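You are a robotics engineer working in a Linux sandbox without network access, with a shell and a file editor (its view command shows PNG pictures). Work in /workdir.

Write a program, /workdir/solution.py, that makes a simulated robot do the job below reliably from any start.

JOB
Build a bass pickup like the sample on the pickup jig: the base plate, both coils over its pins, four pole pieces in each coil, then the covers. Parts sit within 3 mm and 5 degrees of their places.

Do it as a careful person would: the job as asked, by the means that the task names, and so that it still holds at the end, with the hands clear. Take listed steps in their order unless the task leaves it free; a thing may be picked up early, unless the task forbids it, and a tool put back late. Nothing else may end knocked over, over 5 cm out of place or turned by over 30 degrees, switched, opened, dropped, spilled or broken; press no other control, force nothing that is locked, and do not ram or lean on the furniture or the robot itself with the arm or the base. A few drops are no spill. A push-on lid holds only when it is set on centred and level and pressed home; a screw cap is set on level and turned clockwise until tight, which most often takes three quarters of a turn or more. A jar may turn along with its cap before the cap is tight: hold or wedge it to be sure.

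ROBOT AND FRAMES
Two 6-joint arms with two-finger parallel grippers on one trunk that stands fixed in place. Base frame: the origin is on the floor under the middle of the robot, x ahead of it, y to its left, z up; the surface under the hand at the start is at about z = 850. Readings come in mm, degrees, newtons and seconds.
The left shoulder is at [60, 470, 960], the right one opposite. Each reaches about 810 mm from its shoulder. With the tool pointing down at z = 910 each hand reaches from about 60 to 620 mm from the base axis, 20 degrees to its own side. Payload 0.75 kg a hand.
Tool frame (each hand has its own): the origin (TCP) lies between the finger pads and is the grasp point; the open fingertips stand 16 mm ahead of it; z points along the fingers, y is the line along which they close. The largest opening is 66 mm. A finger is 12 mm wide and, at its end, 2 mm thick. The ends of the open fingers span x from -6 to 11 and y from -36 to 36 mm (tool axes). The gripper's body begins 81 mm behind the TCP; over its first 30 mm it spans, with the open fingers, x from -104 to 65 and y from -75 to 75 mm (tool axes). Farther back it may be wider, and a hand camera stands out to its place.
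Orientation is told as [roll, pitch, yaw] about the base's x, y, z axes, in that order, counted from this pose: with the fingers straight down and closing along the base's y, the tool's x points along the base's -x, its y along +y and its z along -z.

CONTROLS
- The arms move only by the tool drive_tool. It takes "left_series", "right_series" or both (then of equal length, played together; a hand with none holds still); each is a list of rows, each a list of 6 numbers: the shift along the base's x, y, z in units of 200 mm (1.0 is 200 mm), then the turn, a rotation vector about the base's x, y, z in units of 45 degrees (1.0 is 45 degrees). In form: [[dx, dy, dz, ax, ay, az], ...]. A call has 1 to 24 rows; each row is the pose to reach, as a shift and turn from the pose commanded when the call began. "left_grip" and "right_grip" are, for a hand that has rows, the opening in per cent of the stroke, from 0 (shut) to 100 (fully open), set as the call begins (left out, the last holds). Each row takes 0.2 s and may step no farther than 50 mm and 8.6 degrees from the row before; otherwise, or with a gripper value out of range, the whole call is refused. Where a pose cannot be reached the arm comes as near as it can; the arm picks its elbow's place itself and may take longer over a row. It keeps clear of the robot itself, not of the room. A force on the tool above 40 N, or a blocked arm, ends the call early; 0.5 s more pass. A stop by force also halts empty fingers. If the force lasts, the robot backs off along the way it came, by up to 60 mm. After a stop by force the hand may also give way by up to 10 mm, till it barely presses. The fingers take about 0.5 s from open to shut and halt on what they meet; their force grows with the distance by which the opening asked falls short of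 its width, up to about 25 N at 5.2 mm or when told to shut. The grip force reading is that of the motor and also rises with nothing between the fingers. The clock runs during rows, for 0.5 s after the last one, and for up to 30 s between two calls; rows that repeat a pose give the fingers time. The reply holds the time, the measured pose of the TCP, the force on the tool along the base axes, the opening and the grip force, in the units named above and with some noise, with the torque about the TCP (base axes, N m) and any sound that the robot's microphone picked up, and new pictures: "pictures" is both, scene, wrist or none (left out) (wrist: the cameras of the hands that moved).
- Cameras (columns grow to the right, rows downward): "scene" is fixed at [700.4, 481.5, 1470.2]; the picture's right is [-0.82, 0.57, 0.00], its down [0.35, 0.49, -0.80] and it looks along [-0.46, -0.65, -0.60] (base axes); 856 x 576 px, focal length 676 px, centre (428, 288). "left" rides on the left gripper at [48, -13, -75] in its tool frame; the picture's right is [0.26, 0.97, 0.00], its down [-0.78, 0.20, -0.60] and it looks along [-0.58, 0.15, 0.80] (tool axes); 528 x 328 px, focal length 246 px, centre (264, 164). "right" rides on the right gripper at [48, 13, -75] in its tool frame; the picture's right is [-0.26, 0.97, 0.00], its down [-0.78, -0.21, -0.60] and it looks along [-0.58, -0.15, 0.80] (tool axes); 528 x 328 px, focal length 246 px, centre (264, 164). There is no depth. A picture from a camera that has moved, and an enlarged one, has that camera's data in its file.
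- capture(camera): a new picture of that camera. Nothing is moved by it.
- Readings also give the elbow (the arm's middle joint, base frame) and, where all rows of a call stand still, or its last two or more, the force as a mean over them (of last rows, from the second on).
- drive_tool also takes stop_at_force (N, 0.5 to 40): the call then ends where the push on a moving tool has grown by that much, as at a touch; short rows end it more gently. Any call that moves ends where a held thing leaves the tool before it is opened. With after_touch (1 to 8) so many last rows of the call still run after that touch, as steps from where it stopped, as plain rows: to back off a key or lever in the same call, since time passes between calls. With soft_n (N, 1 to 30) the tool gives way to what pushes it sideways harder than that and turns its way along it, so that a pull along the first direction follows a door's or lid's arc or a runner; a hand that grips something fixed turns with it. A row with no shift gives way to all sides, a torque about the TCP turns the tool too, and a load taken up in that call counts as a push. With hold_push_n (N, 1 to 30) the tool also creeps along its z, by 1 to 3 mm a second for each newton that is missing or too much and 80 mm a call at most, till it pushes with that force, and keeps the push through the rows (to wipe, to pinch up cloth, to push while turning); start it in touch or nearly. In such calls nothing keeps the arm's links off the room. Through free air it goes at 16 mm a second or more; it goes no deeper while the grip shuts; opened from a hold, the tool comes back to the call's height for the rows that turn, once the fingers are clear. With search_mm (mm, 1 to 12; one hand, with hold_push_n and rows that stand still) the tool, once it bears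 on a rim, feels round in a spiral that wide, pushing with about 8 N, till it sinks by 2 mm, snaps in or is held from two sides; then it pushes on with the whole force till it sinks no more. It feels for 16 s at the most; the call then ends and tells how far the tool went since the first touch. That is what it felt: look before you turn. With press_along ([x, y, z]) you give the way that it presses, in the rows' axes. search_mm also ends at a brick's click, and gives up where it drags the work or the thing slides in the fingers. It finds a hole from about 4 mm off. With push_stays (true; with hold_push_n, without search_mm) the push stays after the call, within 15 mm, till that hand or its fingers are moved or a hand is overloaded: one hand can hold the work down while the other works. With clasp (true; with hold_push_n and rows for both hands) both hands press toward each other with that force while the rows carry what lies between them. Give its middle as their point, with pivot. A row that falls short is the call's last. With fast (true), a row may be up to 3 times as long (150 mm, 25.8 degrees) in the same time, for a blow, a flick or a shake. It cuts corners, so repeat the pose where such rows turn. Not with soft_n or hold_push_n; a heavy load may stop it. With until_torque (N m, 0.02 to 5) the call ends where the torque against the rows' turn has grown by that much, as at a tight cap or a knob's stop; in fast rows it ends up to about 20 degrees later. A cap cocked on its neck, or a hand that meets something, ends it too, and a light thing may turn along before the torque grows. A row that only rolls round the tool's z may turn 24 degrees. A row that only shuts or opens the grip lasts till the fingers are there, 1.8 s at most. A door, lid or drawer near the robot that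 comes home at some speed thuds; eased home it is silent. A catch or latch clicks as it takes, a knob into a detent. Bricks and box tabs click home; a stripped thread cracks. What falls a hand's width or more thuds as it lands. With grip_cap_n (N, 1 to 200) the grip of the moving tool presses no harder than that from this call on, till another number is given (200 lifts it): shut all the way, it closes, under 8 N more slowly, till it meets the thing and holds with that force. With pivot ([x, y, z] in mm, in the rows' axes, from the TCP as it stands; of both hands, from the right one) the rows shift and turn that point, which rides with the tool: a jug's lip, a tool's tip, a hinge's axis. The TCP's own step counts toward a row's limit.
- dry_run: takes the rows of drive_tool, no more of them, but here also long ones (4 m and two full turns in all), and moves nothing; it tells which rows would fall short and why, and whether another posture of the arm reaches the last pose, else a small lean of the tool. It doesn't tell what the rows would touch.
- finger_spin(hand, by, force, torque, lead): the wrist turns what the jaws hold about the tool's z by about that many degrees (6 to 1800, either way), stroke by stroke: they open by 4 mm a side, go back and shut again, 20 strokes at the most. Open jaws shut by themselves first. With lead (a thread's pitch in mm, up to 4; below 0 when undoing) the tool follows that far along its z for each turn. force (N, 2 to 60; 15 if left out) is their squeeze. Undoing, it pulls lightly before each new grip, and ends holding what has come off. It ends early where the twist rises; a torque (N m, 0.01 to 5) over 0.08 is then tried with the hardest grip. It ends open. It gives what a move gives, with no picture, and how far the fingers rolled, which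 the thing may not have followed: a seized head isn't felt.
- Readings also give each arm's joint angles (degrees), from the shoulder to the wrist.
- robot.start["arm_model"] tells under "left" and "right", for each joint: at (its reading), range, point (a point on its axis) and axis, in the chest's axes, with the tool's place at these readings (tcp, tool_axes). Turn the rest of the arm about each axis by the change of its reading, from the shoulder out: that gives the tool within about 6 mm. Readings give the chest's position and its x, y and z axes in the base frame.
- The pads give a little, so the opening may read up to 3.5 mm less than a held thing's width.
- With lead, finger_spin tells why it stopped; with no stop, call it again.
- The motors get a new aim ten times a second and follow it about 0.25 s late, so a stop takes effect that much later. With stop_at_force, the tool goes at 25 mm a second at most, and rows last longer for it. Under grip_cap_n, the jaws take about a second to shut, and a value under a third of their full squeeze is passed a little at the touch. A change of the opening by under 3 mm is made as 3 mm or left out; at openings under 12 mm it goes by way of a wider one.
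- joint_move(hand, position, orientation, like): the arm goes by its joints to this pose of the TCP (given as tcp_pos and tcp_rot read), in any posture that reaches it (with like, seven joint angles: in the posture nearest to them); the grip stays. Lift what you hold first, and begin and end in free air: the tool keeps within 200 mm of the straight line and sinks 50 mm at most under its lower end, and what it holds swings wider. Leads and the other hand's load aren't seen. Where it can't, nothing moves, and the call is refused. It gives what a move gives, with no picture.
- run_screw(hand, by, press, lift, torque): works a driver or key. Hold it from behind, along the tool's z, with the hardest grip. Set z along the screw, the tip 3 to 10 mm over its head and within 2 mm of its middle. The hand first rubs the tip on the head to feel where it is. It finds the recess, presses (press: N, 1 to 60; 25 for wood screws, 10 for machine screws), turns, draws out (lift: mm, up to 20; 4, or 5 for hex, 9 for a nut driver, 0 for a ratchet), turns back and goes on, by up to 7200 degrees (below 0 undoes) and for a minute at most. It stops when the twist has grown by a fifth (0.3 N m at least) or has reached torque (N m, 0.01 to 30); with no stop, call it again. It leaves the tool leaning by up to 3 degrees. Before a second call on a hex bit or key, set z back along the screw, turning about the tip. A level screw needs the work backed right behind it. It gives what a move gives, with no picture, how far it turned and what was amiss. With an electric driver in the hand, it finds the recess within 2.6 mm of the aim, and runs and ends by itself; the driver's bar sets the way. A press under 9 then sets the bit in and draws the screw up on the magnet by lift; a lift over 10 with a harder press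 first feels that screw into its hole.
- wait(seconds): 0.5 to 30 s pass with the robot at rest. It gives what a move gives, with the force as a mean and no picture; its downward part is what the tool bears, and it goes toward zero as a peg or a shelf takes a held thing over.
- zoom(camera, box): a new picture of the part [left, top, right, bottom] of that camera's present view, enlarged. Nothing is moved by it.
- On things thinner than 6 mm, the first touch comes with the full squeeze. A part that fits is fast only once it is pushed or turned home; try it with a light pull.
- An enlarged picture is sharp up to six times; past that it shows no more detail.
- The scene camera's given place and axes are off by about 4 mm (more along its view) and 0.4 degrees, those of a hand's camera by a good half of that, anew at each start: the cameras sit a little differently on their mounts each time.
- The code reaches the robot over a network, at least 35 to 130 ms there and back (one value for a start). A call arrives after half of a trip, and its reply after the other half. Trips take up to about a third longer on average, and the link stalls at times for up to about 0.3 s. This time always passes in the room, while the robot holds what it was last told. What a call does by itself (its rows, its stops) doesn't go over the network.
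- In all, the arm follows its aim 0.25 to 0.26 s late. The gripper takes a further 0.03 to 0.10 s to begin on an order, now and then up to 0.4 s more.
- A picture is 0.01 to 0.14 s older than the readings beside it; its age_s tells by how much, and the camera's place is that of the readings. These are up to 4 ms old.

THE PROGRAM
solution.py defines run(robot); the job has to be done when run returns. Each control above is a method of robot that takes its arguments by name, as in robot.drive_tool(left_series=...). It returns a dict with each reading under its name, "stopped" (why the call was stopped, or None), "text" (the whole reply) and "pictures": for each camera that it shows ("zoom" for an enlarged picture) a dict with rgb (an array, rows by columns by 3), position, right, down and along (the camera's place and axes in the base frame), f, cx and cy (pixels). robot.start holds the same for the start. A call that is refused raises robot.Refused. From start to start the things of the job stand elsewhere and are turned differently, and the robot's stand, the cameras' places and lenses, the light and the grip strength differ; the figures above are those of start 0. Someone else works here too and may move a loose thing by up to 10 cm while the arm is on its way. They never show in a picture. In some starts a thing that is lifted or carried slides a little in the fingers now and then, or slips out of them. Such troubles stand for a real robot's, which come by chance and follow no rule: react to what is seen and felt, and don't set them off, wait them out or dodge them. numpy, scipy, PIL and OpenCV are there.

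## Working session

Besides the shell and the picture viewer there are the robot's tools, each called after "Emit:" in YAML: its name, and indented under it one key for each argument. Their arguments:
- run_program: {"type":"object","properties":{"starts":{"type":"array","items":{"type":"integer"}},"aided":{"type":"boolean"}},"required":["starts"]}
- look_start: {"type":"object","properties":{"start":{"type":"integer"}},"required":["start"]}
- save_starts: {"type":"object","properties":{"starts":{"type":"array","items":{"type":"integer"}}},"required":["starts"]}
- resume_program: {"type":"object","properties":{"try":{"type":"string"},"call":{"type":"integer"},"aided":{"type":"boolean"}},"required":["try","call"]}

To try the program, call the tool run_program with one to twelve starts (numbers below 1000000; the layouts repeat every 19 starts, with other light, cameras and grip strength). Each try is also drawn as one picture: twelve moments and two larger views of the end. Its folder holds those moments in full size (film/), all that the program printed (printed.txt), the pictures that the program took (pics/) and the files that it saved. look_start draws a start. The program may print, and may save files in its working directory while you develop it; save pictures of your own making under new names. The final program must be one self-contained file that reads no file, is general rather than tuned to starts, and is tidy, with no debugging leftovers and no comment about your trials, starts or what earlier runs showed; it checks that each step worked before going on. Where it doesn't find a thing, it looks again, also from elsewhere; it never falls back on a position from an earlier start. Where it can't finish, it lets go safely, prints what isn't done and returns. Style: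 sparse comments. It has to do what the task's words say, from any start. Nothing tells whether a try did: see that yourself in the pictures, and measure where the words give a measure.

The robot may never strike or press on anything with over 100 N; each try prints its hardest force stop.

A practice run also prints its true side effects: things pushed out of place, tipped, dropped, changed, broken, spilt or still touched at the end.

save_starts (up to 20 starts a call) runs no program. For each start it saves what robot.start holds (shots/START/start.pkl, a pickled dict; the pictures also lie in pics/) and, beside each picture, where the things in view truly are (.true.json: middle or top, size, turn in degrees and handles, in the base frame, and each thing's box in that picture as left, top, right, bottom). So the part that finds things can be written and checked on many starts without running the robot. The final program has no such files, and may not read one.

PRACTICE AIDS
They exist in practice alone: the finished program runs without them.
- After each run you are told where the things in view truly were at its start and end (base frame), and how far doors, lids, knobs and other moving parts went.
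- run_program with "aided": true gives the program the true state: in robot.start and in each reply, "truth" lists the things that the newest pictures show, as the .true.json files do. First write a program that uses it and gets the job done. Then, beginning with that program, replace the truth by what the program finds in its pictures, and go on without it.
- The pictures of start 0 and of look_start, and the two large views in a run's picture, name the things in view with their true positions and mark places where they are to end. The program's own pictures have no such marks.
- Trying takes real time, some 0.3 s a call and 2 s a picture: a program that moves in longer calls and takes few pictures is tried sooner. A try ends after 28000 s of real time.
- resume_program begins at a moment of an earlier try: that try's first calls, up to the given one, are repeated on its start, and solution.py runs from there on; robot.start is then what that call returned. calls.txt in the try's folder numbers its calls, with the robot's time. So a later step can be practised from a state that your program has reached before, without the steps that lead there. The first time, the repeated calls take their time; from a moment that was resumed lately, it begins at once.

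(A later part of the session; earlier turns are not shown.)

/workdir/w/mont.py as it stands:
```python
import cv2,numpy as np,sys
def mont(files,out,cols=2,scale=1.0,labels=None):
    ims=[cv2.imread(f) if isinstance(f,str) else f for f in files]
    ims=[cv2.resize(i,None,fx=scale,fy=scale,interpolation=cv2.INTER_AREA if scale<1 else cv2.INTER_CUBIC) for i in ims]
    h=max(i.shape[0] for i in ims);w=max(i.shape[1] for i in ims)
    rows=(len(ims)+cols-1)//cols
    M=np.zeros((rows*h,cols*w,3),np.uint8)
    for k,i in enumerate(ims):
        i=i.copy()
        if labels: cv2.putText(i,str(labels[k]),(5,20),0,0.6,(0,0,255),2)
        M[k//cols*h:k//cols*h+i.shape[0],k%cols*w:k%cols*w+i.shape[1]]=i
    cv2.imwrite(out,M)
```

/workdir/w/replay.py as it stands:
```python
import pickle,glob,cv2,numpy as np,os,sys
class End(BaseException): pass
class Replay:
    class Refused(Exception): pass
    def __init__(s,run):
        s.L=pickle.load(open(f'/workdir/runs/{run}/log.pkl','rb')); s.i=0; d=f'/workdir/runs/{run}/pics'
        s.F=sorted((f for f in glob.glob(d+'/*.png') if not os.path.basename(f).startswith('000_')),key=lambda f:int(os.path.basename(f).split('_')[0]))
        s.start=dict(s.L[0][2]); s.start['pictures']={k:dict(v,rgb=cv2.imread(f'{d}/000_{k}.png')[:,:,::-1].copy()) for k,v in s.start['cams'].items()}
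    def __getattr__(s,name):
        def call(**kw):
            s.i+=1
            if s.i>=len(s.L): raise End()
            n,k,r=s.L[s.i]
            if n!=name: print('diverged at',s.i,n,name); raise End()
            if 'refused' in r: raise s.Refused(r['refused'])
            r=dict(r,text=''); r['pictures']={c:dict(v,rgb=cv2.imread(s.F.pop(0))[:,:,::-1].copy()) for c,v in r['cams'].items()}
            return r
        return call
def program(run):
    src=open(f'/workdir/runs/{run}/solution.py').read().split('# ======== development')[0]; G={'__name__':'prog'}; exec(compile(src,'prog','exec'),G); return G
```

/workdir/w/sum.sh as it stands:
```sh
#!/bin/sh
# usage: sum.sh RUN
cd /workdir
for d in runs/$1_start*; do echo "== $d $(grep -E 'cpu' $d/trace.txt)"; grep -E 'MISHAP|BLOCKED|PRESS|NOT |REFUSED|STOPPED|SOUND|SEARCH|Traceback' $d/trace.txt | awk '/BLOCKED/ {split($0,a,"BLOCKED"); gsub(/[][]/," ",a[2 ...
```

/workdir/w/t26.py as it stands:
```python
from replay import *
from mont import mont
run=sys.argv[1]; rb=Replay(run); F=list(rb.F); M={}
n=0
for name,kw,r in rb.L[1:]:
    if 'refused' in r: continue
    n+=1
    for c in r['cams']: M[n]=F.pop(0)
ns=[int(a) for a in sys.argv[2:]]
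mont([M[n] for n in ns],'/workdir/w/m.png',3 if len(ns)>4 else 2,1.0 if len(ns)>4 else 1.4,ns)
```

Emit:
run_program:
  starts: [20,31,37,24,35,23,27,38,39,40,41,43]

```text
start 20: the program ran to its end; ended at 777 s after 761 calls; force stops 0; side effects: none; picture: runs/014_start20/film.png
truly, at the start (base frame, mm): base plate middle [428.0, 44.0, 867.0], turned -97.0 degrees; pickup coil middle [369.0, -295.0, 857.0], turned -129.0 degrees; pickup cover middle [393.0, -408.0, 858.0], turned 127.0 degrees; pole piece middle [471.0, 217.0, 859.0], turned 13.0 degrees; pole piece middle [431.0, 175.0, 859.0], turned 65.0 degrees; pole piece middle [401.0, 187.0, 859.0], turned -149.0 degrees; pole piece middle [505.0, 5.0, 867.0], turned -90.0 degrees; pickup coil middle [499.0, -371.0, 857.0], turned -76.0 degrees; pickup cover middle [611.0, -318.0, 858.0], turned 163.0 degrees; pole piece middle [376.0, 216.0, 859.0], turned -65.0 degrees; pole piece middle [484.0, 178.0, 859.0], turned -27.0 degrees; pole piece middle [545.0, 45.0, 867.0], turned -90.0 degrees; pole piece middle [545.0, 5.0, 867.0], turned -90.0 degrees; plate rest middle [428.0, 44.0, 856.0], turned -97.0 degrees; pole piece holder middle [525.0, 65.0, 857.0], turned -90.0 degrees; sample pickup middle [561.0, -150.0, 877.0], turned -90.0 degrees
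truly, at the end (base frame, mm): base plate middle [435.0, -150.0, 875.0], turned -90.0 degrees; pickup coil middle [418.0, -180.0, 881.0], turned -90.0 degrees; pickup cover middle [418.0, -180.0, 882.0], turned -90.0 degrees; pole piece middle [452.0, -126.0, 883.0], turned -153.0 degrees; pole piece middle [419.0, -162.0, 883.0], turned 96.0 degrees; pole piece middle [453.0, -114.0, 883.0], turned 61.0 degrees; pole piece middle [419.0, -198.0, 883.0], turned -45.0 degrees; pickup coil middle [452.0, -120.0, 881.0], turned -90.0 degrees; pickup cover middle [452.0, -120.0, 882.0], turned -90.0 degrees; pole piece middle [452.0, -138.0, 883.0], turned -35.0 degrees; pole piece middle [453.0, -102.0, 883.0], turned -146.0 degrees; pole piece middle [418.0, -174.0, 883.0], turned -75.0 degrees; pole piece middle [418.0, -187.0, 883.0], turned -60.0 degrees

start 31: the program ran to its end; ended at 658 s after 621 calls; force stops 0; side effects: none; picture: runs/014_start31/film.png
truly, at the start (base frame, mm): base plate middle [318.0, 100.0, 867.0], turned -90.0 degrees; pickup coil middle [384.0, -256.0, 857.0], turned -155.0 degrees; pickup cover middle [403.0, -365.0, 858.0], turned -101.0 degrees; pole piece middle [372.0, 96.0, 859.0], turned 98.0 degrees; pole piece middle [355.0, 211.0, 859.0], turned -2.0 degrees; pole piece middle [451.0, 251.0, 859.0], turned 103.0 degrees; pole piece middle [405.0, 55.0, 867.0], turned -90.0 degrees; pickup coil middle [284.0, -259.0, 857.0], turned -153.0 degrees; pickup cover middle [525.0, -250.0, 858.0], turned 100.0 degrees; pole piece middle [411.0, 235.0, 859.0], turned -16.0 degrees; pole piece middle [306.0, 208.0, 859.0], turned -151.0 degrees; pole piece middle [368.0, 276.0, 859.0], turned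 -121.0 degrees; pole piece middle [445.0, 55.0, 867.0], turned -90.0 degrees; plate rest middle [318.0, 100.0, 856.0], turned -90.0 degrees; sample pickup middle [461.0, -100.0, 877.0], turned -90.0 degrees; pole piece holder middle [425.0, 115.0, 857.0], turned -90.0 degrees
truly, at the end (base frame, mm): base plate middle [335.0, -100.0, 875.0], turned -90.0 degrees; pickup coil middle [352.0, -69.0, 881.0], turned -90.0 degrees; pickup cover middle [352.0, -69.0, 882.0], turned -90.0 degrees; pole piece middle [319.0, -123.0, 883.0], turned -50.0 degrees; pole piece middle [352.0, -88.0, 883.0], turned 134.0 degrees; pole piece middle [352.0, -63.0, 883.0], turned -62.0 degrees; pole piece middle [319.0, -147.0, 883.0], turned -58.0 degrees; pickup coil middle [319.0, -129.0, 881.0], turned -90.0 degrees; pickup cover middle [318.0, -129.0, 882.0], turned 90.0 degrees; pole piece middle [352.0, -75.0, 883.0], turned 157.0 degrees; pole piece middle [319.0, -111.0, 883.0], turned -16.0 degrees; pole piece middle [352.0, -51.0, 883.0], turned 178.0 degrees; pole piece middle [319.0, -135.0, 883.0], turned 120.0 degrees; plate rest middle [318.0, 100.0, 856.0], turned -90.0 degrees; nine-volt battery middle [585.0, -265.0, 874.0], turned -117.0 degrees
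truly, parts that move: front workbox catch turns from 0 (shut) to 180 (open) degrees: 0 at the start, 0 to 0 on the way, 0 at the end
Trying again: the cover is not where it was

start 37: the program ran to its end; ended at 679 s after 626 calls; force stops 0; side effects: none; picture: runs/014_start37/film.png
truly, at the start (base frame, mm): base plate middle [304.0, 154.0, 867.0], turned -90.0 degrees; pickup coil middle [352.0, -307.0, 857.0], turned -41.0 degrees; pickup cover middle [449.0, -292.0, 858.0], turned 90.0 degrees; pole piece middle [375.0, 208.0, 859.0], turned -73.0 degrees; pole piece middle [367.0, 108.0, 859.0], turned -124.0 degrees; pole piece middle [321.0, 296.0, 859.0], turned -14.0 degrees; pole piece middle [410.0, 49.0, 867.0], turned -91.0 degrees; pickup coil middle [264.0, -307.0, 857.0], turned 61.0 degrees; pickup cover middle [328.0, -401.0, 858.0], turned 6.0 degrees; pole piece middle [360.0, 289.0, 859.0], turned -141.0 degrees; pole piece middle [443.0, 258.0, 859.0], turned 48.0 degrees; pole piece middle [388.0, 122.0, 859.0], turned -143.0 degrees; pole piece middle [450.0, 48.0, 867.0], turned -91.0 degrees; plate rest middle [304.0, 154.0, 856.0], turned -90.0 degrees; pole piece holder middle [431.0, 108.0, 857.0], turned -91.0 degrees; sample pickup middle [461.0, -100.0, 877.0], turned -90.0 degrees
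truly, at the end (base frame, mm): base plate middle [335.0, -100.0, 875.0], turned -90.0 degrees; pickup coil middle [318.0, -130.0, 881.0], turned 90.0 degrees; pickup cover middle [318.0, -131.0, 882.0], turned 91.0 degrees; pole piece middle [352.0, -87.0, 883.0], turned 77.0 degrees; pole piece middle [318.0, -124.0, 883.0], turned -95.0 degrees; pole piece middle [353.0, -52.0, 883.0], turned -75.0 degrees; pole piece middle [318.0, -148.0, 883.0], turned 179.0 degrees; pickup coil middle [352.0, -70.0, 881.0], turned 90.0 degrees; pickup cover middle [352.0, -70.0, 882.0], turned 90.0 degrees; pole piece middle [352.0, -64.0, 883.0], turned 15.0 degrees; pole piece middle [352.0, -75.0, 883.0], turned -115.0 degrees; pole piece middle [318.0, -112.0, 883.0], turned 80.0 degrees; pole piece middle [318.0, -136.0, 883.0], turned -60.0 degrees; plate rest middle [304.0, 154.0, 856.0], turned -90.0 degrees; guitar pick middle [562.0, 355.0, 851.0], turned -90.0 degrees; guitar pick middle [548.0, 308.0, 851.0], turned -53.0 degrees
truly, parts that move: front workbox catch turns from 0 (shut) to 180 (open) degrees: 0 at the start, 0 to 0 on the way, 0 at the end; test button slides from 0 (shut) to 4 (open) mm: -0 at the start, -0 to -0 on the way, -0 at the end

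start 24: the program ran to its end; ended at 670 s after 641 calls; force stops 0; side effects: none; picture: runs/014_start24/film.png
truly, at the start (base frame, mm): base plate middle [312.0, 11.0, 867.0], turned -90.0 degrees; pickup coil middle [499.0, -371.0, 857.0], turned -18.0 degrees; pickup cover middle [328.0, -428.0, 858.0], turned 121.0 degrees; pole piece middle [250.0, 101.0, 859.0], turned 83.0 degrees; pole piece middle [267.0, 142.0, 859.0], turned 55.0 degrees; pole piece middle [242.0, 40.0, 859.0], turned 4.0 degrees; pole piece middle [414.0, -50.0, 867.0], turned -87.0 degrees; pickup coil middle [422.0, -410.0, 857.0], turned 128.0 degrees; pickup cover middle [295.0, -331.0, 858.0], turned -97.0 degrees; pole piece middle [338.0, 151.0, 859.0], turned 158.0 degrees; pole piece middle [368.0, 4.0, 859.0], turned -102.0 degrees; pole piece middle [381.0, 141.0, 859.0], turned -98.0 degrees; pole piece middle [454.0, -48.0, 867.0], turned -87.0 degrees; plate rest middle [312.0, 11.0, 856.0], turned -90.0 degrees; pole piece holder middle [431.0, 11.0, 857.0], turned -87.0 degrees; sample pickup middle [461.0, -200.0, 877.0], turned -90.0 degrees
truly, at the end (base frame, mm): base plate middle [335.0, -200.0, 875.0], turned 90.0 degrees; pickup coil middle [352.0, -170.0, 881.0], turned 90.0 degrees; pickup cover middle [319.0, -230.0, 882.0], turned -90.0 degrees; pole piece middle [318.0, -248.0, 883.0], turned 99.0 degrees; pole piece middle [318.0, -236.0, 883.0], turned -98.0 degrees; pole piece middle [352.0, -152.0, 883.0], turned 18.0 degrees; pole piece middle [352.0, -164.0, 883.0], turned -2.0 degrees; pickup coil middle [318.0, -230.0, 881.0], turned -90.0 degrees; pickup cover middle [353.0, -170.0, 882.0], turned -90.0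 degrees; pole piece middle [318.0, -212.0, 883.0], turned 172.0 degrees; pole piece middle [352.0, -176.0, 883.0], turned -71.0 degrees; pole piece middle [318.0, -224.0, 883.0], turned -76.0 degrees; pole piece middle [352.0, -188.0, 883.0], turned 120.0 degrees; nine-volt battery middle [585.0, -365.0, 874.0], turned -117.0 degrees; sample pickup middle [461.0, -200.0, 877.0], turned -90.0 degrees; guitar pick middle [562.0, 255.0, 851.0], turned -90.0 degrees
truly, parts that move: workbox handle turns from 0 (shut) to 72 (open) degrees: -0 at the start, -0 to -0 on the way, -0 at the end

start 35: the program ran to its end; ended at 557 s after 597 calls; force stops 0; side effects: none; picture: runs/014_start35/film.png
truly, at the start (base frame, mm): base plate middle [412.0, -36.0, 867.0], turned -92.0 degrees; pickup coil middle [470.0, -418.0, 857.0], turned -56.0 degrees; pickup cover middle [377.0, -473.0, 858.0], turned 114.0 degrees; pole piece middle [527.0, 124.0, 859.0], turned -94.0 degrees; pole piece middle [482.0, -33.0, 859.0], turned -98.0 degrees; pole piece middle [443.0, 66.0, 859.0], turned -79.0 degrees; pole piece middle [525.0, -97.0, 867.0], turned -104.0 degrees; pickup coil middle [384.0, -557.0, 857.0], turned -25.0 degrees; pickup cover middle [562.0, -405.0, 858.0], turned 64.0 degrees; pole piece middle [544.0, 70.0, 859.0], turned 36.0 degrees; pole piece middle [478.0, 36.0, 859.0], turned -69.0 degrees; pole piece middle [346.0, -38.0, 859.0], turned -32.0 degrees; pole piece middle [564.0, -106.0, 867.0], turned -104.0 degrees; plate rest middle [412.0, -36.0, 856.0], turned -92.0 degrees; pole piece holder middle [558.0, -43.0, 857.0], turned -104.0 degrees; sample pickup middle [561.0, -250.0, 877.0], turned -90.0 degrees
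truly, at the end (base frame, mm): base plate middle [435.0, -250.0, 875.0], turned 90.0 degrees; pickup coil middle [452.0, -220.0, 881.0], turned 90.0 degrees; pickup cover middle [419.0, -280.0, 882.0], turned -90.0 degrees; pole piece middle [419.0, -261.0, 883.0], turned -120.0 degrees; pole piece middle [452.0, -214.0, 883.0], turned -52.0 degrees; pole piece middle [418.0, -286.0, 883.0], turned -45.0 degrees; pole piece middle [452.0, -238.0, 883.0], turned -44.0 degrees; pickup coil middle [419.0, -280.0, 881.0], turned 90.0 degrees; pickup cover middle [452.0, -219.0, 882.0], turned 90.0 degrees; pole piece middle [419.0, -274.0, 883.0], turned 49.0 degrees; pole piece middle [418.0, -298.0, 883.0], turned 140.0 degrees; pole piece middle [453.0, -202.0, 883.0], turned 177.0 degrees; pole piece middle [453.0, -225.0, 883.0], turned -45.0 degrees
truly, parts that move: test button slides from 0 (shut) to 4 (open) mm: -0 at the start, -0 to -0 on the way, -0 at the end

start 23: the program ran to its end; ended at 694 s after 688 calls; force stops 0; side effects: none; picture: runs/014_start23/film.png
truly, at the start (base frame, mm): base plate middle [362.0, -10.0, 867.0], turned -91.0 degrees; pickup coil middle [328.0, -362.0, 857.0], turned 83.0 degrees; pickup cover middle [429.0, -356.0, 858.0], turned 108.0 degrees; pole piece middle [304.0, 5.0, 859.0], turned 81.0 degrees; pole piece middle [414.0, 161.0, 859.0], turned 21.0 degrees; pole piece middle [460.0, 144.0, 859.0], turned -80.0 degrees; pole piece middle [466.0, -28.0, 867.0], turned -94.0 degrees; pickup coil middle [368.0, -441.0, 857.0], turned 161.0 degrees; pickup cover middle [318.0, -219.0, 858.0], turned -82.0 degrees; pole piece middle [404.0, 95.0, 859.0], turned 123.0 degrees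; pole piece middle [516.0, 166.0, 859.0], turned 54.0 degrees; pole piece middle [438.0, 25.0, 854.0], turned -130.0 degrees; pole piece middle [506.0, -31.0, 867.0], turned -94.0 degrees; plate rest middle [362.0, -10.0, 856.0], turned -91.0 degrees; sample pickup middle [511.0, -200.0, 877.0], turned -90.0 degrees; pole piece holder middle [491.0, 30.0, 857.0], turned -94.0 degrees
truly, at the end (base frame, mm): base plate middle [385.0, -200.0, 875.0], turned 90.0 degrees; pickup coil middle [403.0, -170.0, 881.0], turned 91.0 degrees; pickup cover middle [369.0, -230.0, 882.0], turned -90.0 degrees; pole piece middle [402.0, -152.0, 883.0], turned 109.0 degrees; pole piece middle [368.0, -224.0, 883.0], turned 50.0 degrees; pole piece middle [368.0, -236.0, 883.0], turned -49.0 degrees; pole piece middle [403.0, -188.0, 883.0], turned -45.0 degrees; pickup coil middle [369.0, -230.0, 881.0], turned -90.0 degrees; pickup cover middle [402.0, -170.0, 882.0], turned -89.0 degrees; pole piece middle [368.0, -248.0, 883.0], turned 163.0 degrees; pole piece middle [369.0, -212.0, 883.0], turned 70.0 degrees; pole piece middle [402.0, -163.0, 883.0], turned 135.0 degrees; pole piece middle [403.0, -175.0, 883.0], turned -46.0 degrees; sample pickup middle [511.0, -200.0, 877.0], turned -90.0 degrees; nine-volt battery middle [635.0, -365.0, 874.0], turned -117.0 degrees
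truly, parts that move: workbox handle turns from 0 (shut) to 72 (open) degrees: -0 at the start, -0 to -0 on the way, -0 at the end; test button slides from 0 (shut) to 4 (open) mm: -0 at the start, -0 to -0 on the way, -0 at the end
Trying again: the coil is not in the fingers
Trying again: the cover is not where it was

start 27: the program ran to its end; ended at 907 s after 793 calls; force stops 0; side effects: none; picture: runs/014_start27/film.png
truly, at the start (base frame, mm): base plate middle [410.0, 165.0, 867.0], turned -90.0 degrees; pickup coil middle [363.0, -80.0, 857.0], turned 63.0 degrees; pickup cover middle [590.0, -182.0, 858.0], turned -146.0 degrees; pole piece middle [543.0, 147.0, 868.0], turned -43.0 degrees; pole piece middle [382.0, 264.0, 859.0], turned -3.0 degrees; pole piece middle [541.0, 305.0, 859.0], turned 105.0 degrees; pole piece middle [505.0, 105.0, 867.0], turned -90.0 degrees; pickup coil middle [449.0, -270.0, 857.0], turned -155.0 degrees; pickup cover middle [446.0, -196.0, 858.0], turned 145.0 degrees; pole piece middle [483.0, 292.0, 859.0], turned 45.0 degrees; pole piece middle [468.0, 233.0, 859.0], turned 165.0 degrees; pole piece middle [341.0, 181.0, 859.0], turned -148.0 degrees; pole piece middle [545.0, 105.0, 867.0], turned -90.0 degrees; plate rest middle [410.0, 165.0, 856.0], turned -90.0 degrees; pole piece holder middle [525.0, 165.0, 857.0], turned -90.0 degrees; sample pickup middle [561.0, -50.0, 877.0], turned -90.0 degrees
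truly, at the end (base frame, mm): base plate middle [435.0, -50.0, 875.0], turned -90.0 degrees; pickup coil middle [452.0, -20.0, 881.0], turned 91.0 degrees; pickup cover middle [417.0, -81.0, 882.0], turned -90.0 degrees; pole piece middle [451.0, -14.0, 883.0], turned -40.0 degrees; pole piece middle [417.0, -75.0, 883.0], turned -3.0 degrees; pole piece middle [417.0, -99.0, 883.0], turned -120.0 degrees; pole piece middle [452.0, -38.0, 884.0], turned 143.0 degrees; pickup coil middle [417.0, -81.0, 881.0], turned 90.0 degrees; pickup cover middle [451.0, -20.0, 882.0], turned -89.0 degrees; pole piece middle [418.0, -86.0, 883.0], turned 15.0 degrees; pole piece middle [417.0, -62.0, 884.0], turned 90.0 degrees; pole piece middle [451.0, -2.0, 883.0], turned -15.0 degrees; pole piece middle [452.0, -26.0, 883.0], turned 165.0 degrees; plate rest middle [410.0, 165.0, 856.0], turned -90.0 degrees

start 38: the program ran to its end; ended at 618 s after 655 calls; force stops 0; side effects: none; picture: runs/014_start38/film.png
truly, at the start (base frame, mm): base plate middle [358.0, -41.0, 867.0], turned -83.0 degrees; pickup coil middle [304.0, -284.0, 857.0], turned 56.0 degrees; pickup cover middle [458.0, -545.0, 858.0], turned -158.0 degrees; pole piece middle [419.0, 115.0, 859.0], turned -102.0 degrees; pole piece middle [499.0, 97.0, 859.0], turned -14.0 degrees; pole piece middle [422.0, -43.0, 859.0], turned -103.0 degrees; pole piece middle [455.0, -95.0, 867.0], turned -90.0 degrees; pickup coil middle [450.0, -431.0, 857.0], turned -26.0 degrees; pickup cover middle [536.0, -457.0, 858.0], turned -167.0 degrees; pole piece middle [319.0, 79.0, 859.0], turned 73.0 degrees; pole piece middle [454.0, 135.0, 859.0], turned -10.0 degrees; pole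 piece middle [492.0, 126.0, 859.0], turned 106.0 degrees; pole piece middle [495.0, -95.0, 867.0], turned -90.0 degrees; plate rest middle [358.0, -41.0, 856.0], turned -83.0 degrees; pole piece holder middle [475.0, -35.0, 857.0], turned -90.0 degrees; sample pickup middle [511.0, -250.0, 877.0], turned -90.0 degrees
truly, at the end (base frame, mm): base plate middle [386.0, -250.0, 875.0], turned 90.0 degrees; pickup coil middle [403.0, -220.0, 881.0], turned 90.0 degrees; pickup cover middle [369.0, -280.0, 882.0], turned -90.0 degrees; pole piece middle [369.0, -286.0, 883.0], turned -56.0 degrees; pole piece middle [369.0, -298.0, 883.0], turned -148.0 degrees; pole piece middle [402.0, -214.0, 883.0], turned 153.0 degrees; pole piece middle [403.0, -238.0, 883.0], turned 45.0 degrees; pickup coil middle [369.0, -280.0, 881.0], turned 90.0 degrees; pickup cover middle [403.0, -220.0, 882.0], turned -90.0 degrees; pole piece middle [403.0, -202.0, 883.0], turned 105.0 degrees; pole piece middle [369.0, -274.0, 883.0], turned -142.0 degrees; pole piece middle [369.0, -262.0, 883.0], turned 152.0 degrees; pole piece middle [402.0, -226.0, 883.0], turned 121.0 degrees; sample pickup middle [511.0, -250.0, 877.0], turned -90.0 degrees; nine-volt battery middle [635.0, -415.0, 874.0], turned -117.0 degrees
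truly, parts that move: workbox handle turns from 0 (shut) to 72 (open) degrees: -0 at the start, -0 to -0 on the way, -0 at the end

start 39: the program ran to its end; ended at 798 s after 768 calls; force stops 0; side effects: none; picture: runs/014_start39/film.png
truly, at the start (base frame, mm): base plate middle [428.0, 43.0, 867.0], turned -97.0 degrees; pickup coil middle [369.0, -295.0, 857.0], turned -129.0 degrees; pickup cover middle [393.0, -408.0, 858.0], turned 127.0 degrees; pole piece middle [471.0, 217.0, 859.0], turned 13.0 degrees; pole piece middle [431.0, 175.0, 859.0], turned 65.0 degrees; pole piece middle [401.0, 187.0, 859.0], turned -149.0 degrees; pole piece middle [505.0, 5.0, 867.0], turned -90.0 degrees; pickup coil middle [499.0, -371.0, 857.0], turned -76.0 degrees; pickup cover middle [611.0, -318.0, 858.0], turned 163.0 degrees; pole piece middle [376.0, 216.0, 859.0], turned -65.0 degrees; pole piece middle [484.0, 178.0, 859.0], turned -27.0 degrees; pole piece middle [545.0, 45.0, 867.0], turned -90.0 degrees; pole piece middle [545.0, 5.0, 867.0], turned -90.0 degrees; plate rest middle [428.0, 43.0, 856.0], turned -97.0 degrees; pole piece holder middle [525.0, 65.0, 857.0], turned -90.0 degrees; sample pickup middle [561.0, -150.0, 877.0], turned -90.0 degrees
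truly, at the end (base frame, mm): base plate middle [435.0, -150.0, 875.0], turned -90.0 degrees; pickup coil middle [418.0, -179.0, 881.0], turned -90.0 degrees; pickup cover middle [418.0, -180.0, 882.0], turned -90.0 degrees; pole piece middle [452.0, -126.0, 883.0], turned -166.0 degrees; pole piece middle [418.0, -161.0, 883.0], turned 79.0 degrees; pole piece middle [452.0, -113.0, 884.0], turned -134.0 degrees; pole piece middle [418.0, -198.0, 883.0], turned -45.0 degrees; pickup coil middle [452.0, -120.0, 881.0], turned -90.0 degrees; pickup cover middle [452.0, -120.0, 882.0], turned -90.0 degrees; pole piece middle [452.0, -138.0, 883.0], turned -49.0 degrees; pole piece middle [451.0, -102.0, 883.0], turned 94.0 degrees; pole piece middle [418.0, -173.0, 883.0], turned 105.0 degrees; pole piece middle [418.0, -186.0, 883.0], turned -60.0 degrees
Trying again: the coil is not where it was

start 40: the program ran to its end; ended at 165 s after 144 calls; force stops 0; side effects: none; picture: runs/014_start40/film.png
truly, at the start (base frame, mm): base plate middle [310.0, 115.0, 867.0], turned -90.0 degrees; pickup coil middle [328.0, -339.0, 857.0], turned -41.0 degrees; pickup cover middle [453.0, -294.0, 858.0], turned 53.0 degrees; pole piece middle [365.0, 119.0, 859.0], turned -49.0 degrees; pole piece middle [328.0, 245.0, 859.0], turned -160.0 degrees; pole piece middle [455.0, 248.0, 859.0], turned -99.0 degrees; pole piece middle [413.0, 45.0, 867.0], turned -99.0 degrees; pickup coil middle [279.0, -409.0, 857.0], turned -30.0 degrees; pickup cover middle [254.0, -290.0, 858.0], turned -98.0 degrees; pole piece middle [274.0, 242.0, 859.0], turned -76.0 degrees; pole piece middle [402.0, 228.0, 859.0], turned 43.0 degrees; pole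 piece middle [373.0, 161.0, 859.0], turned 87.0 degrees; pole piece middle [453.0, 39.0, 867.0], turned -99.0 degrees; plate rest middle [310.0, 115.0, 856.0], turned -90.0 degrees; sample pickup middle [461.0, -100.0, 877.0], turned -90.0 degrees; pole piece holder middle [442.0, 101.0, 857.0], turned -99.0 degrees
truly, at the end (base frame, mm): base plate middle [335.0, -100.0, 875.0], turned -90.0 degrees; pickup coil middle [345.0, -181.0, 876.0], turned 72.0 degrees; pickup cover middle [453.0, -294.0, 858.0], turned 53.0 degrees; pole piece middle [365.0, 119.0, 859.0], turned -49.0 degrees; pole piece middle [328.0, 245.0, 859.0], turned -160.0 degrees; pole piece middle [455.0, 248.0, 859.0], turned -99.0 degrees; pole piece middle [413.0, 45.0, 867.0], turned -99.0 degrees; pickup coil middle [319.0, -130.0, 881.0], turned 90.0 degrees; pickup cover middle [254.0, -290.0, 858.0], turned -98.0 degrees; pole piece middle [274.0, 242.0, 859.0], turned -76.0 degrees; pole piece middle [402.0, 228.0, 859.0], turned 43.0 degrees; pole piece middle [373.0, 161.0, 859.0], turned 87.0 degrees; pole piece middle [453.0, 39.0, 867.0], turned -99.0 degrees; plate rest middle [310.0, 115.0, 856.0], turned -90.0 degrees; nine-volt battery middle [585.0, -265.0, 874.0], turned -117.0 degrees
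truly, parts that move: front workbox catch turns from 0 (shut) to 180 (open) degrees: 0 at the start, 0 to 0 on the way, 0 at the end
Trying again: the coil is not in the fingers
Trying again: no coil is within reach
Trying again: no coil is within reach
Trying again: no coil is within reach
Trying again: no coil is within reach
Trying again: no coil is within reach
Trying again: no coil is within reach
Stopped: no coil is within reach
Not done: 1 of 2 coil parts are not in place.
Not done: 2 of 2 cover parts are not in place.
Not done: 8 of 8 pole parts are not in place.

start 41: the program ran to its end; ended at 600 s after 603 calls; force stops 0; side effects: none; picture: runs/014_start41/film.png
truly, at the start (base frame, mm): base plate middle [310.0, 15.0, 867.0], turned -90.0 degrees; pickup coil middle [262.0, -118.0, 857.0], turned -98.0 degrees; pickup cover middle [501.0, -349.0, 858.0], turned 126.0 degrees; pole piece middle [249.0, 67.0, 859.0], turned -118.0 degrees; pole piece middle [288.0, 132.0, 859.0], turned -117.0 degrees; pole piece middle [399.0, 189.0, 859.0], turned -173.0 degrees; pole piece middle [421.0, -31.0, 867.0], turned -94.0 degrees; pickup coil middle [356.0, -452.0, 857.0], turned 117.0 degrees; pickup cover middle [297.0, -370.0, 858.0], turned 164.0 degrees; pole piece middle [463.0, 115.0, 859.0], turned 160.0 degrees; pole piece middle [368.0, 51.0, 859.0], turned -141.0 degrees; pole piece middle [247.0, 31.0, 859.0], turned 83.0 degrees; pole piece middle [461.0, -34.0, 867.0], turned -94.0 degrees; plate rest middle [310.0, 15.0, 856.0], turned -90.0 degrees; pole piece holder middle [446.0, 28.0, 857.0], turned -94.0 degrees; sample pickup middle [461.0, -200.0, 877.0], turned -90.0 degrees
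truly, at the end (base frame, mm): base plate middle [335.0, -200.0, 875.0], turned 90.0 degrees; pickup coil middle [352.0, -170.0, 881.0], turned -90.0 degrees; pickup cover middle [318.0, -230.0, 882.0], turned -90.0 degrees; pole piece middle [318.0, -248.0, 883.0], turned -102.0 degrees; pole piece middle [318.0, -236.0, 883.0], turned -103.0 degrees; pole piece middle [318.0, -212.0, 883.0], turned -158.0 degrees; pole piece middle [352.0, -188.0, 884.0], turned 106.0 degrees; pickup coil middle [318.0, -230.0, 881.0], turned -90.0 degrees; pickup cover middle [353.0, -170.0, 882.0], turned -90.0 degrees; pole piece middle [318.0, -224.0, 883.0], turned -136.0 degrees; pole piece middle [352.0, -164.0, 883.0], turned -109.0 degrees; pole piece middle [352.0, -152.0, 883.0], turned 99.0 degrees; pole piece middle [352.0, -176.0, 883.0], turned -44.0 degrees; nine-volt battery middle [585.0, -365.0, 874.0], turned -117.0 degrees; sample pickup middle [461.0, -200.0, 877.0], turned -90.0 degrees; guitar pick middle [562.0, 255.0, 851.0], turned -90.0 degrees
truly, parts that move: workbox handle turns from 0 (shut) to 72 (open) degrees: -0 at the start, -0 to -0 on the way, -0 at the end
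Trying again: the coil is not where it was

start 43: the program ran to its end; ended at 605 s after 583 calls; force stops 0; side effects: none; picture: runs/014_start43/film.png
truly, at the start (base frame, mm): base plate middle [312.0, 11.0, 867.0], turned -90.0 degrees; pickup coil middle [499.0, -371.0, 857.0], turned -18.0 degrees; pickup cover middle [328.0, -428.0, 858.0], turned 121.0 degrees; pole piece middle [250.0, 101.0, 859.0], turned 82.0 degrees; pole piece middle [267.0, 142.0, 859.0], turned 55.0 degrees; pole piece middle [242.0, 40.0, 859.0], turned 4.0 degrees; pole piece middle [414.0, -50.0, 867.0], turned -87.0 degrees; pickup coil middle [422.0, -410.0, 857.0], turned 128.0 degrees; pickup cover middle [295.0, -331.0, 858.0], turned -97.0 degrees; pole piece middle [338.0, 151.0, 859.0], turned 158.0 degrees; pole piece middle [368.0, 4.0, 859.0], turned -102.0 degrees; pole piece middle [381.0, 141.0, 859.0], turned -98.0 degrees; pole piece middle [454.0, -48.0, 867.0], turned -87.0 degrees; plate rest middle [312.0, 11.0, 856.0], turned -90.0 degrees; pole piece holder middle [431.0, 11.0, 857.0], turned -87.0 degrees; sample pickup middle [461.0, -200.0, 877.0], turned -90.0 degrees
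truly, at the end (base frame, mm): base plate middle [335.0, -200.0, 875.0], turned 90.0 degrees; pickup coil middle [352.0, -170.0, 881.0], turned 90.0 degrees; pickup cover middle [318.0, -231.0, 882.0], turned -90.0 degrees; pole piece middle [319.0, -248.0, 883.0], turned 100.0 degrees; pole piece middle [319.0, -236.0, 883.0], turned -105.0 degrees; pole piece middle [353.0, -152.0, 883.0], turned 20.0 degrees; pole piece middle [352.0, -188.0, 883.0], turned 165.0 degrees; pickup coil middle [318.0, -230.0, 881.0], turned -90.0 degrees; pickup cover middle [352.0, -170.0, 882.0], turned -90.0 degrees; pole piece middle [318.0, -212.0, 883.0], turned 151.0 degrees; pole piece middle [352.0, -164.0, 883.0], turned -72.0 degrees; pole piece middle [318.0, -224.0, 883.0], turned -82.0 degrees; pole piece middle [352.0, -176.0, 883.0], turned 120.0 degrees; nine-volt battery middle [585.0, -365.0, 874.0], turned -117.0 degrees; sample pickup middle [461.0, -200.0, 877.0], turned -90.0 degrees
truly, parts that move: workbox handle turns from 0 (shut) to 72 (open) degrees: -0 at the start, -0 to -0 on the way, -0 at the end
Trying again: the cover is not where it was
```

```bash
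cd /workdir; w/sum.sh 014 | cut -c1-600; awk -F'[][ ]' '$2>=104 && $2<=144' runs/014_start40/trace.txt | cut -c1-220 | head -70; ls runs/014_start40/v01*.jpg
```

```text
== runs/014_start20 [761 777s] cpu 136

== runs/014_start23 [688 694s] cpu 138
[36] SEARCH pole None [115] STOPPED joint_move stopped (right hand): the held thing left the [115] MISHAP the coil is not in the fingers [115] SEARCH coil [ 330.14 -363.73 910.12] [604] MISHAP the cover is not where it was [604] SEARCH cover [ 316. -221.4 858.07] 
== runs/014_start24 [641 669s] cpu 98
[34] SEARCH pole None [578] BLOCKED [2.2 3.5] 12.8 [620] BLOCKED [1. 3.5] 14.2 
== runs/014_start27 [791 907s] cpu 249
[35] SEARCH pole None [259] REFUSED joint_move {'hand': 'left', 'position': [490.08669995315 [261] REFUSED joint_move {'hand': 'left', 'position': [451.17659929142 [289] NOT PICKED [700] BLOCKED [0.5 3. ] 4.3 [713] BLOCKED [0.5 3. ] 5.2 [727] BLOCKED [2.3 7.3] 6.9 
== runs/014_start31 [621 658s] cpu 78
[438] BLOCKED [0.7 3. ] 0.9 [490] BLOCKED [1.2 3.8] 6.3 [503] BLOCKED [1.2 3.9] 6.8 [558] MISHAP the cover is not where it was [558] SEARCH cover [ 401.59 -365.76 858.15] 
== runs/014_start35 [596 557s] cpu 66
[34] SEARCH pole None [116] BLOCKED [1.5 3.5] 10.7 [160] BLOCKED [1.7 2.9] 11.9 [328] REFUSED joint_move {'hand': 'right', 'position': [464.6886030665 [413] BLOCKED [1. 2.7] 6.4 
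== runs/014_start37 [626 678s] cpu 113
[34] SEARCH pole None 
== runs/014_start38 [655 618s] cpu 73
[36] SEARCH pole None [155] BLOCKED [1.4 3. ] 8.2 
== runs/014_start39 [768 798s] cpu 147
[35] SEARCH pole None [129] MISHAP the coil is not where it was [133] SEARCH coil [ 503.18 -368.45 856.99] 
== runs/014_start40 [144 165s] cpu 41
[98] STOPPED joint_move stopped (right hand): the held thing left the  [98] MISHAP the coil is not in the fingers [98] SEARCH coil [ 332.82 -175. 924.3 ] [142] MISHAP no coil is within reach [142] MISHAP no coil is within reach [142] MISHAP no coil is within reach [142] MISHAP no coil is within reach [142] MISHAP no coil is within reach [142] MISHAP no coil is within reach [142] MISHAP no coil is within reach 
== runs/014_start41 [603 600s] cpu 87
[89] MISHAP the coil is not where it was [89] SEARCH coil [ 265.74 -118.99 856.99] [125] BLOCKED [1.9 3.1] 10.3 [545] BLOCKED [1.8 3.6] 13.6 
== runs/014_start43 [583 605s] cpu 83
[139] BLOCKED [1.4 2.7] 10.7 [540] MISHAP the cover is not where it was [540] SEARCH cover [ 330.88 -429.02 858.13] 
[105 118s]    match jig q 0.50 n 89 chi 3 [ 0.2  0.3 -0.4] [0.1 0.  0.1]
[105 118s]    match plate q 0.59 n 89 chi 2 [0.1 0.1 0.1] [ 0.1  0.1 -0.1]
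[105 118s]   detect coil (349,-182,19 t0)0.29 (349,-182,19 t0)0.21 (344,-204,7 t0)0.16 (328,-173,30 t0)0.15 hints 1
[105 118s] EXAMINE coil [ 350. -185.  869.] 25 70
[106 120s]       move r [ 352.5 -199.9  952.3] miss [-0.1  0.4  0. ] off 0.4 F [-3.2, -3.6, -0.6] w 65.7
[108 121s]    match jig q 0.49 n 88 chi 2 [-0.4  0.1 -0.6] [-0.   0.1  0. ]
[108 121s]    match plate q 0.53 n 57 chi 1 [ 0.  -0.1 -0.1] [0.1 0.  0. ]
[108 121s]   detect coil *(346,-181,19 t0)0.45 (347,-180,19 t0)0.35 (353,-159,19 t0)0.24 (353,-159,19 t0)0.14 hints 0
[108 121s] ROUTE coil [ 346.3 -181.6  862.1] yaw 71.3 tilt 0.0 cost inf
[108 121s] ROUTE coil [ 277.1 -408.3  850. ] yaw 149.9 tilt 0.0 cost 0.1 right goal [ 317.1 -130.9  873. ] yaw -90.4 tilt 0.1
[109 126s]       move r [ 277.1 -408.3  918. ] miss [1.2 0.6 0.7] off 1.3 F [4.3, 1.6, 0.4] w 65.7
[110 126s]       move r [ 277.1 -408.3  900. ] miss [1.1 0.3 0.4] off 1.2 F [-0.2, 0.9, 2.9] w 65.7
[111 128s]     grip r 36.0 -> 35.7
[113 129s]    match coil q 0.64 n 146 chi 3 [-0.2  0.9 -0.2] [ 0.1 -0.1 -0.1]
[114 130s]       move r [ 276.5 -408.9  872.9] miss [0.7 1.  0.7] off 1.3 F [0.5, 0.8, 2.6] w 35.7
[116 131s]    match coil q 0.62 n 146 chi 1 [ 0.  -0.2  0.2] [ 0.  -0.1 -0.1]
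[117 132s]       move r [ 276.4 -408.9  865.9] miss [ 0.4  0.3 -0.1] off 0.5 F [0.6, 0.1, 3.0] w 35.7
[118 132s]       move r [ 276.4 -408.9  854.9] miss [0.7 0.3 0.3] off 0.7 F [0.3, -0.2, 2.6] w 35.7
[119 133s]       move r [ 276.4 -408.9  854.9] miss [-0.1  0.1 -0.9] off 0.2 F [-0.6, -0.1, -0.4] w 35.7
[120 134s]     grip r 0 -> 23.6
[121 135s]       move r [ 275.7 -409.1  854.4] miss [1.2 0.9 0.6] off 1.6 F [-0.1, 0.3, -4.6] w 23.6
[122 136s]       move r [ 275.7 -409.1  865.8] miss [0.7 0.3 0.3] off 0.8 F [0.3, -0.5, -3.8] w 23.6
[123 137s]       move r [ 275.7 -409.1  879.8] miss [0.3 0.2 0.7] off 0.6 F [1.3, -0.4, -4.5] w 23.6
[123 137s] picked [-0.5  0.   3.9] yaw 180.0 tilt 0.4
[124 138s]       move r [ 276.1 -408.9  922.1] miss [ 0.3 -0.2  0.1] off 0.4 F [0.5, -0.8, -3.6] w 23.6
[125 139s]       move r [ 316.8 -131.7  922. ] miss [-1.1  0.  -0.3] off 1.1 F [-2.5, -4.8, -1.5] w 23.6
[126 140s]       move r [ 316.8 -131.7  899. ] miss [-0.3  0.2  0.1] off 0.4 F [0.0, 1.4, 2.0] w 23.6
[128 141s]    in hand q 0.58 0.58 0.58 n 146 change [ 0.5 -0.1  0.3] [ 0.1 -0.   0. ] wide [0.5 0.  0. ]
[128 141s]    match jig q 0.60 n 65 chi 4 [0.4 0.4 0.7] [ 0.  -0.2  0. ]
[128 141s]    match plate q 0.55 n 61 chi 1 [-0.  -0.1  0.1] [0.  0.1 0.1]
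[128 141s]    match coil q 0.07 n 76 chi 2 [-0.2 -0.2  0.2] [ 0.  0. -0.]
[129 143s]       move r [ 316.8 -131.1  890.3] miss [ 0.1 -0.2 -0.1] off 0.3 F [0.7, 1.3, 1.4] w 23.6
[130 144s]       move r [ 316.8 -131.1  886.3] miss [-0.4 -0.2  0.3] off 0.5 F [0.0, 1.7, 2.7] w 23.6
[132 145s]    in hand q 0.54 0.54 0.54 n 146 change [ 0.5 -0.1  0.4] [ 0. -0.  0.] wide [ 0.3 -0.1  0. ]
[132 145s]    match jig q 0.57 n 53 chi 3 [0.2 0.2 0.2] [ 0.  -0.1  0. ]
[132 145s]    match plate q 0.51 n 64 chi 1 [-0.  -0.1 -0.1] [ 0.  -0.   0.1]
[132 145s]    match coil q 0.08 n 76 chi 1 [ 0.1  0.2 -0.1] [-0. -0.  0.]
[133 146s]       move r [ 316.7 -131.1  885.9] miss [ 0.   0.1 -0.8] off 0.1 F [4.3, 6.4, -0.9] w 23.6
[134 147s]       move r [ 316.7 -131.1  880.4] miss [-0.2 -0.2  0.3] off 0.3 F [0.2, 1.3, 1.4] w 23.6
[135 148s]       move r [ 316.7 -131.1  877. ] miss [0.3 0.6 1.3] off 0.7 F [-0.4, 1.1, 6.7] w 23.6
[136 148s]       move r [ 317.  -130.5  878. ] miss [ 0.  -0.   0.2] off 0.0 F [-2.8, -3.4, 0.1] w 23.6
[137 150s]     grip r 31.0 -> 31.5
[138 151s]       move r [ 317.2 -130.6  878.9] miss [-0.1  0.3  0. ] off 0.3 F [0.7, 1.1, -3.8] w 31.5
[139 151s]       move r [ 317.2 -130.6  890.3] miss [0.5 0.2 0.4] off 0.6 F [0.7, 0.9, -3.7] w 31.5
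[140 152s]       move r [ 317.2 -130.6  902.3] miss [0.6 0.4 0.2] off 0.8 F [0.7, 0.0, -3.8] w 31.5
[142 153s]    match jig q 0.62 n 72 chi 0 [ 0.  -0.1 -0. ] [ 0.  0. -0.]
[142 153s]    match plate q 0.52 n 95 chi 1 [-0.   0.1 -0. ] [0.  0.1 0.1]
[142 153s]    match coil q 0.17 n 69 chi 6 [ 0.2  0.4 -0.3] [-0. -0.  0.]
[142 153s]    match coil q 0.66 n 146 chi 1 [ 0.1 -0.1  0.3] [ 0.1  0.  -0.1]
[142 153s]    match coil q 0.66 n 146 chi 1 [ 0.1 -0.1  0.2] [ 0.   0.  -0.1]
[142 153s] PLACED coil [0.21 0.07]
[142 153s] ROUTE coil [ 345.9 -181.8  862.1] yaw 71.3 tilt 0.0 cost inf
[142 153s] MISHAP no coil is within reach
[142 153s] ROUTE coil [ 345.9 -181.8  862.1] yaw 71.3 tilt 0.0 cost inf
[142 153s] MISHAP no coil is within reach
[142 153s] ROUTE coil [ 345.9 -181.8  862.1] yaw 71.3 tilt 0.0 cost inf
[142 153s] MISHAP no coil is within reach
[142 153s] ROUTE coil [ 345.9 -181.8  862.1] yaw 71.3 tilt 0.0 cost inf
[142 153s] MISHAP no coil is within reach
[142 153s] ROUTE coil [ 345.9 -181.8  862.1] yaw 71.3 tilt 0.0 cost inf
[142 153s] MISHAP no coil is within reach
[142 153s] ROUTE coil [ 345.9 -181.8  862.1] yaw 71.3 tilt 0.0 cost inf
[142 153s] MISHAP no coil is within reach
[142 153s] ROUTE coil [ 345.9 -181.8  862.1] yaw 71.3 tilt 0.0 cost inf
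[142 153s] MISHAP no coil is within reach
[143 164s]       move r [ 317.7 -129.9  918.2] miss [-0.1 -0.1  0.7] off 0.1 F [0.7, 0.3, -3.6] w 31.5
[144 165s]       move r [ 250.  -470.  1070.1] miss [0.  0.1 0.2] off 0.1 F [4.3, 0.6, 1.5] w 31.5
[144 165s] end right off [-0.54 -0.56  0.52  1.23 -0.02 -0.83] sag [ 0.65  0.07 -0.26] mount [ 0.48  0.35 -0.24] [-0.16  0.06 -0.02] lead [-0.03 -0.1  -0.09  0.11 -0.05  0.05  0.04 -0.01  0.01 -0.01  0.04 -0.05]
[144 165s] end left off [ 0.41 -0.43  0.35 -2.16 -0.48 -0.75] sag [ 0.02 -0.04 -0.01] mount [ 0.3  -0.02 -0.01] [-0.11  0.07 -0.01] lead [ 0.01 -0.02 -0.01  0.   -0.01  0.02 -0.02  0.01  0.   -0.08  0.    0.  ]
[144 165s] cpu 41
runs/014_start40/v0102.jpg
runs/014_start40/v0105.jpg
runs/014_start40/v0108.jpg
runs/014_start40/v0113.jpg
runs/014_start40/v0116.jpg
runs/014_start40/v0128.jpg
runs/014_start40/v0132.jpg
runs/014_start40/v0142.jpg
```

View /workdir/runs/014_start40/film.png

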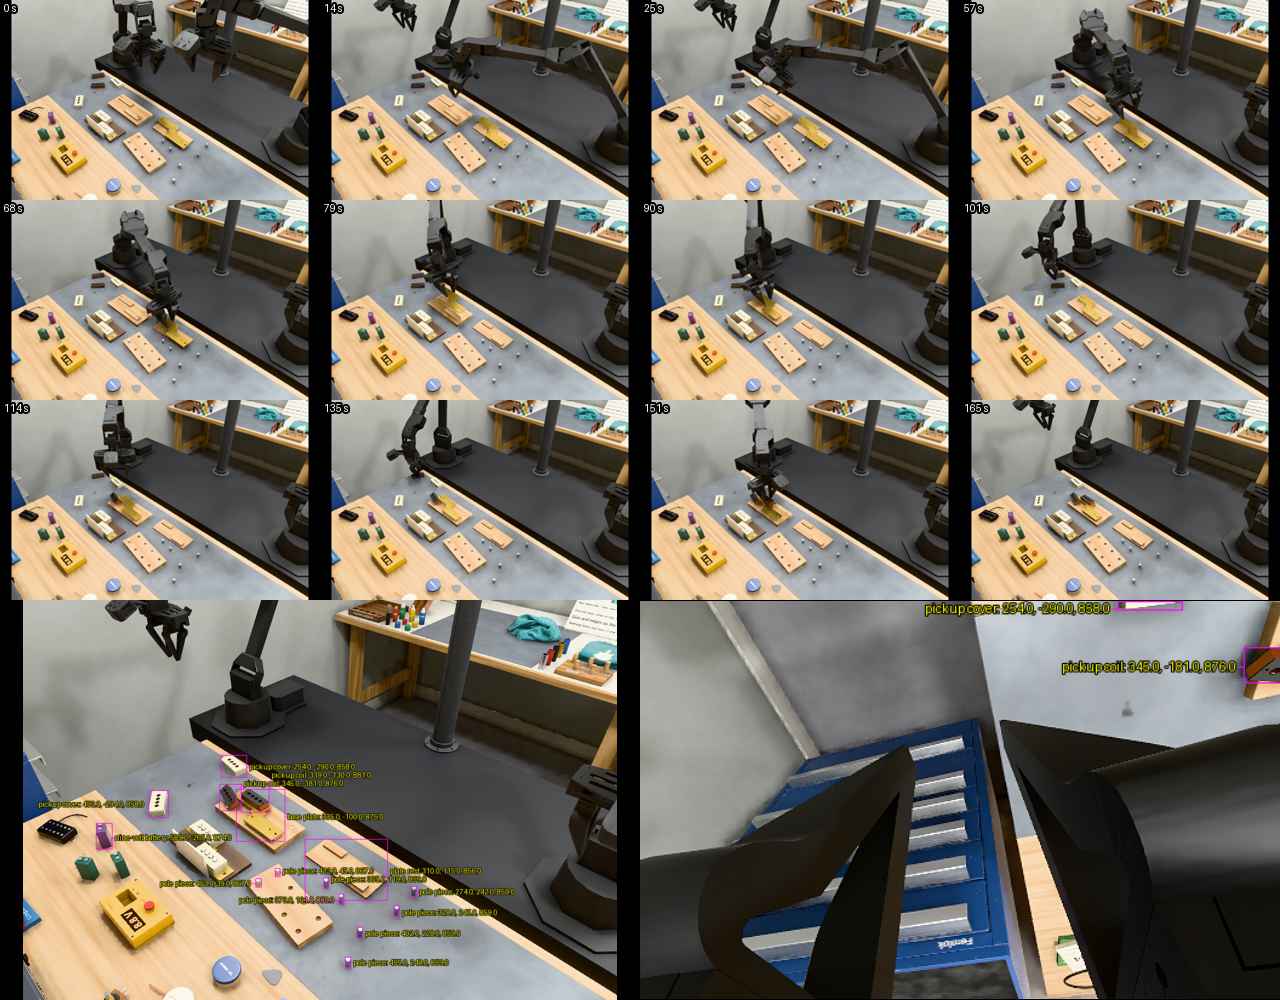

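```bash
cd /workdir; python3 w/t26.py 014_start40 102 105 108 142; awk -F'[][ ]' '$2>=92 && $2<=103' runs/014_start40/trace.txt | cut -c1-200;  awk -F'[][ ]' '$2>=110 && $2<=122' runs/014_start23/trace.txt | cut -c1-200
```

```text
[92 105s]       move r [ 326.2 -338.2  854.9] miss [0.3 0.1 0.8] off 0.3 F [0.6, -0.2, 3.5] w 36.5
[93 106s]     grip r 0 -> 23.6
[94 106s]       move r [ 327.1 -337.7  855.7] miss [0.2 0.  0.4] off 0.2 F [1.2, 0.0, -5.2] w 23.6
[95 107s]       move r [ 327.1 -337.7  867.1] miss [0.9 0.5 0.2] off 1.1 F [0.4, 0.7, -4.4] w 23.6
[96 108s]       move r [ 327.1 -337.7  881.1] miss [0.9 0.4 0.2] off 1.1 F [0.2, 0.0, -4.6] w 23.6
[96 108s] picked [0.4 0.  5.2] yaw -179.9 tilt 0.2
[97 109s]       move r [ 328.  -337.3  923.2] miss [0.2 0.1 0.1] off 0.3 F [0.7, 0.1, -3.6] w 23.6
[98 111s] STOPPED joint_move stopped (right hand): the held thing left the tool; the commanded pose is now the measured one
[98 111s] MISHAP the coil is not in the fingers
[98 111s] SEARCH coil [ 332.82 -175.    924.3 ]
[98 111s] EXAMINE coil [ 333. -175.  860.] 50 0
[99 112s]       move r [ 312.6 -186.8  966.9] miss [-1.3 -0.8 -1.2] off 1.5 F [3.1, 2.2, -1.1] w 0.0
[100 114s]     grip r 66.0 -> 65.7
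[102 115s]    match jig q 0.52 n 107 chi 2 [ 0.2 -0.5 -0. ] [-0.  -0.1  0.1]
[102 115s]    match plate q 0.56 n 131 chi 5 [ 0.3 -0.   0.1] [ 0.1  0.2 -0.2]
[102 115s]   detect coil (350,-184,19 t0)0.26 (350,-184,19 t0)0.18 (358,-163,19 t0)0.15 (318,-180,30 t0)0.13 hints 1
[102 115s] EXAMINE coil [ 350. -185.  869.] 25 0
[103 116s]       move r [ 337.  -191.8  952.3] miss [ 0.1 -0.6  0.7] off 0.6 F [-3.1, -3.7, -0.4] w 65.7
[110 165s]       move r [ 328.3 -364.   854.9] miss [-0.1 -0.5  0.7] off 0.5 F [4.1, 1.8, -1.6] w 36.3
[111 166s]     grip r 0 -> 23.3
[112 166s]       move r [ 327.3 -364.5  856.5] miss [0.2 0.2 0.7] off 0.3 F [-0.4, -0.2, -2.7] w 23.3
[113 167s]       move r [ 327.3 -364.5  867.9] miss [0.6 0.  0. ] off 0.7 F [0.5, 0.4, -3.8] w 23.3
[114 168s]       move r [ 327.3 -364.5  881.9] miss [ 0.3  0.4 -0.5] off 0.6 F [0.8, -0.9, -3.2] w 23.3
[114 168s] picked [-0.6  0.   5.9] yaw -179.9 tilt 0.3
[115 169s] STOPPED joint_move stopped (right hand): the held thing left the tool; the commanded pose is now the measured one
[115 169s] MISHAP the coil is not in the fingers
[115 169s] SEARCH coil [ 330.14 -363.73  910.12]
[115 169s] EXAMINE coil [ 330. -364.  860.] 50 0
[116 171s]       move r [ 308.2 -366.6  968.2] miss [-0.   0.1  0.7] off 0.1 F [1.0, 0.0, -2.8] w 0.0
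[117 172s]     grip r 66.0 -> 65.9
[119 173s]    match cover q 0.69 n 63 chi 3 [-0.4  1.1 -0.6] [ 0.2 -0.  -0.2]
[119 173s]    match cover q 0.64 n 19 chi 0 [ 0.1 -0.3 -0.1] [-0. -0. -0.]
[119 173s]    match coil q 0.69 n 121 chi 2 [0.1 0.5 0.3] [ 0.1 -0.1 -0. ]
[119 173s]   detect coil *(374,-376,6 t0)0.66 (373,-376,7 t0)0.55 (363,-397,7 t0)0.34 (384,-355,7 t0)0.30 hints 0
[119 173s] ROUTE coil [ 374.6 -376.4  850. ] yaw 62.4 tilt 0.0 cost 0.2 right goal [ 401.4 -172.6  873.3] yaw 90.0 tilt 0.0
[120 175s]       move r [ 374.6 -376.4  918. ] miss [ 0.2 -0.1 -0.3] off 0.2 F [-4.3, -1.4, -0.4] w 65.9
[121 176s]       move r [ 374.6 -376.4  900. ] miss [ 0.5 -0.4  0.3] off 0.6 F [0.0, 0.0, 2.9] w 65.9
[122 177s]     grip r 36.0 -> 35.9
```

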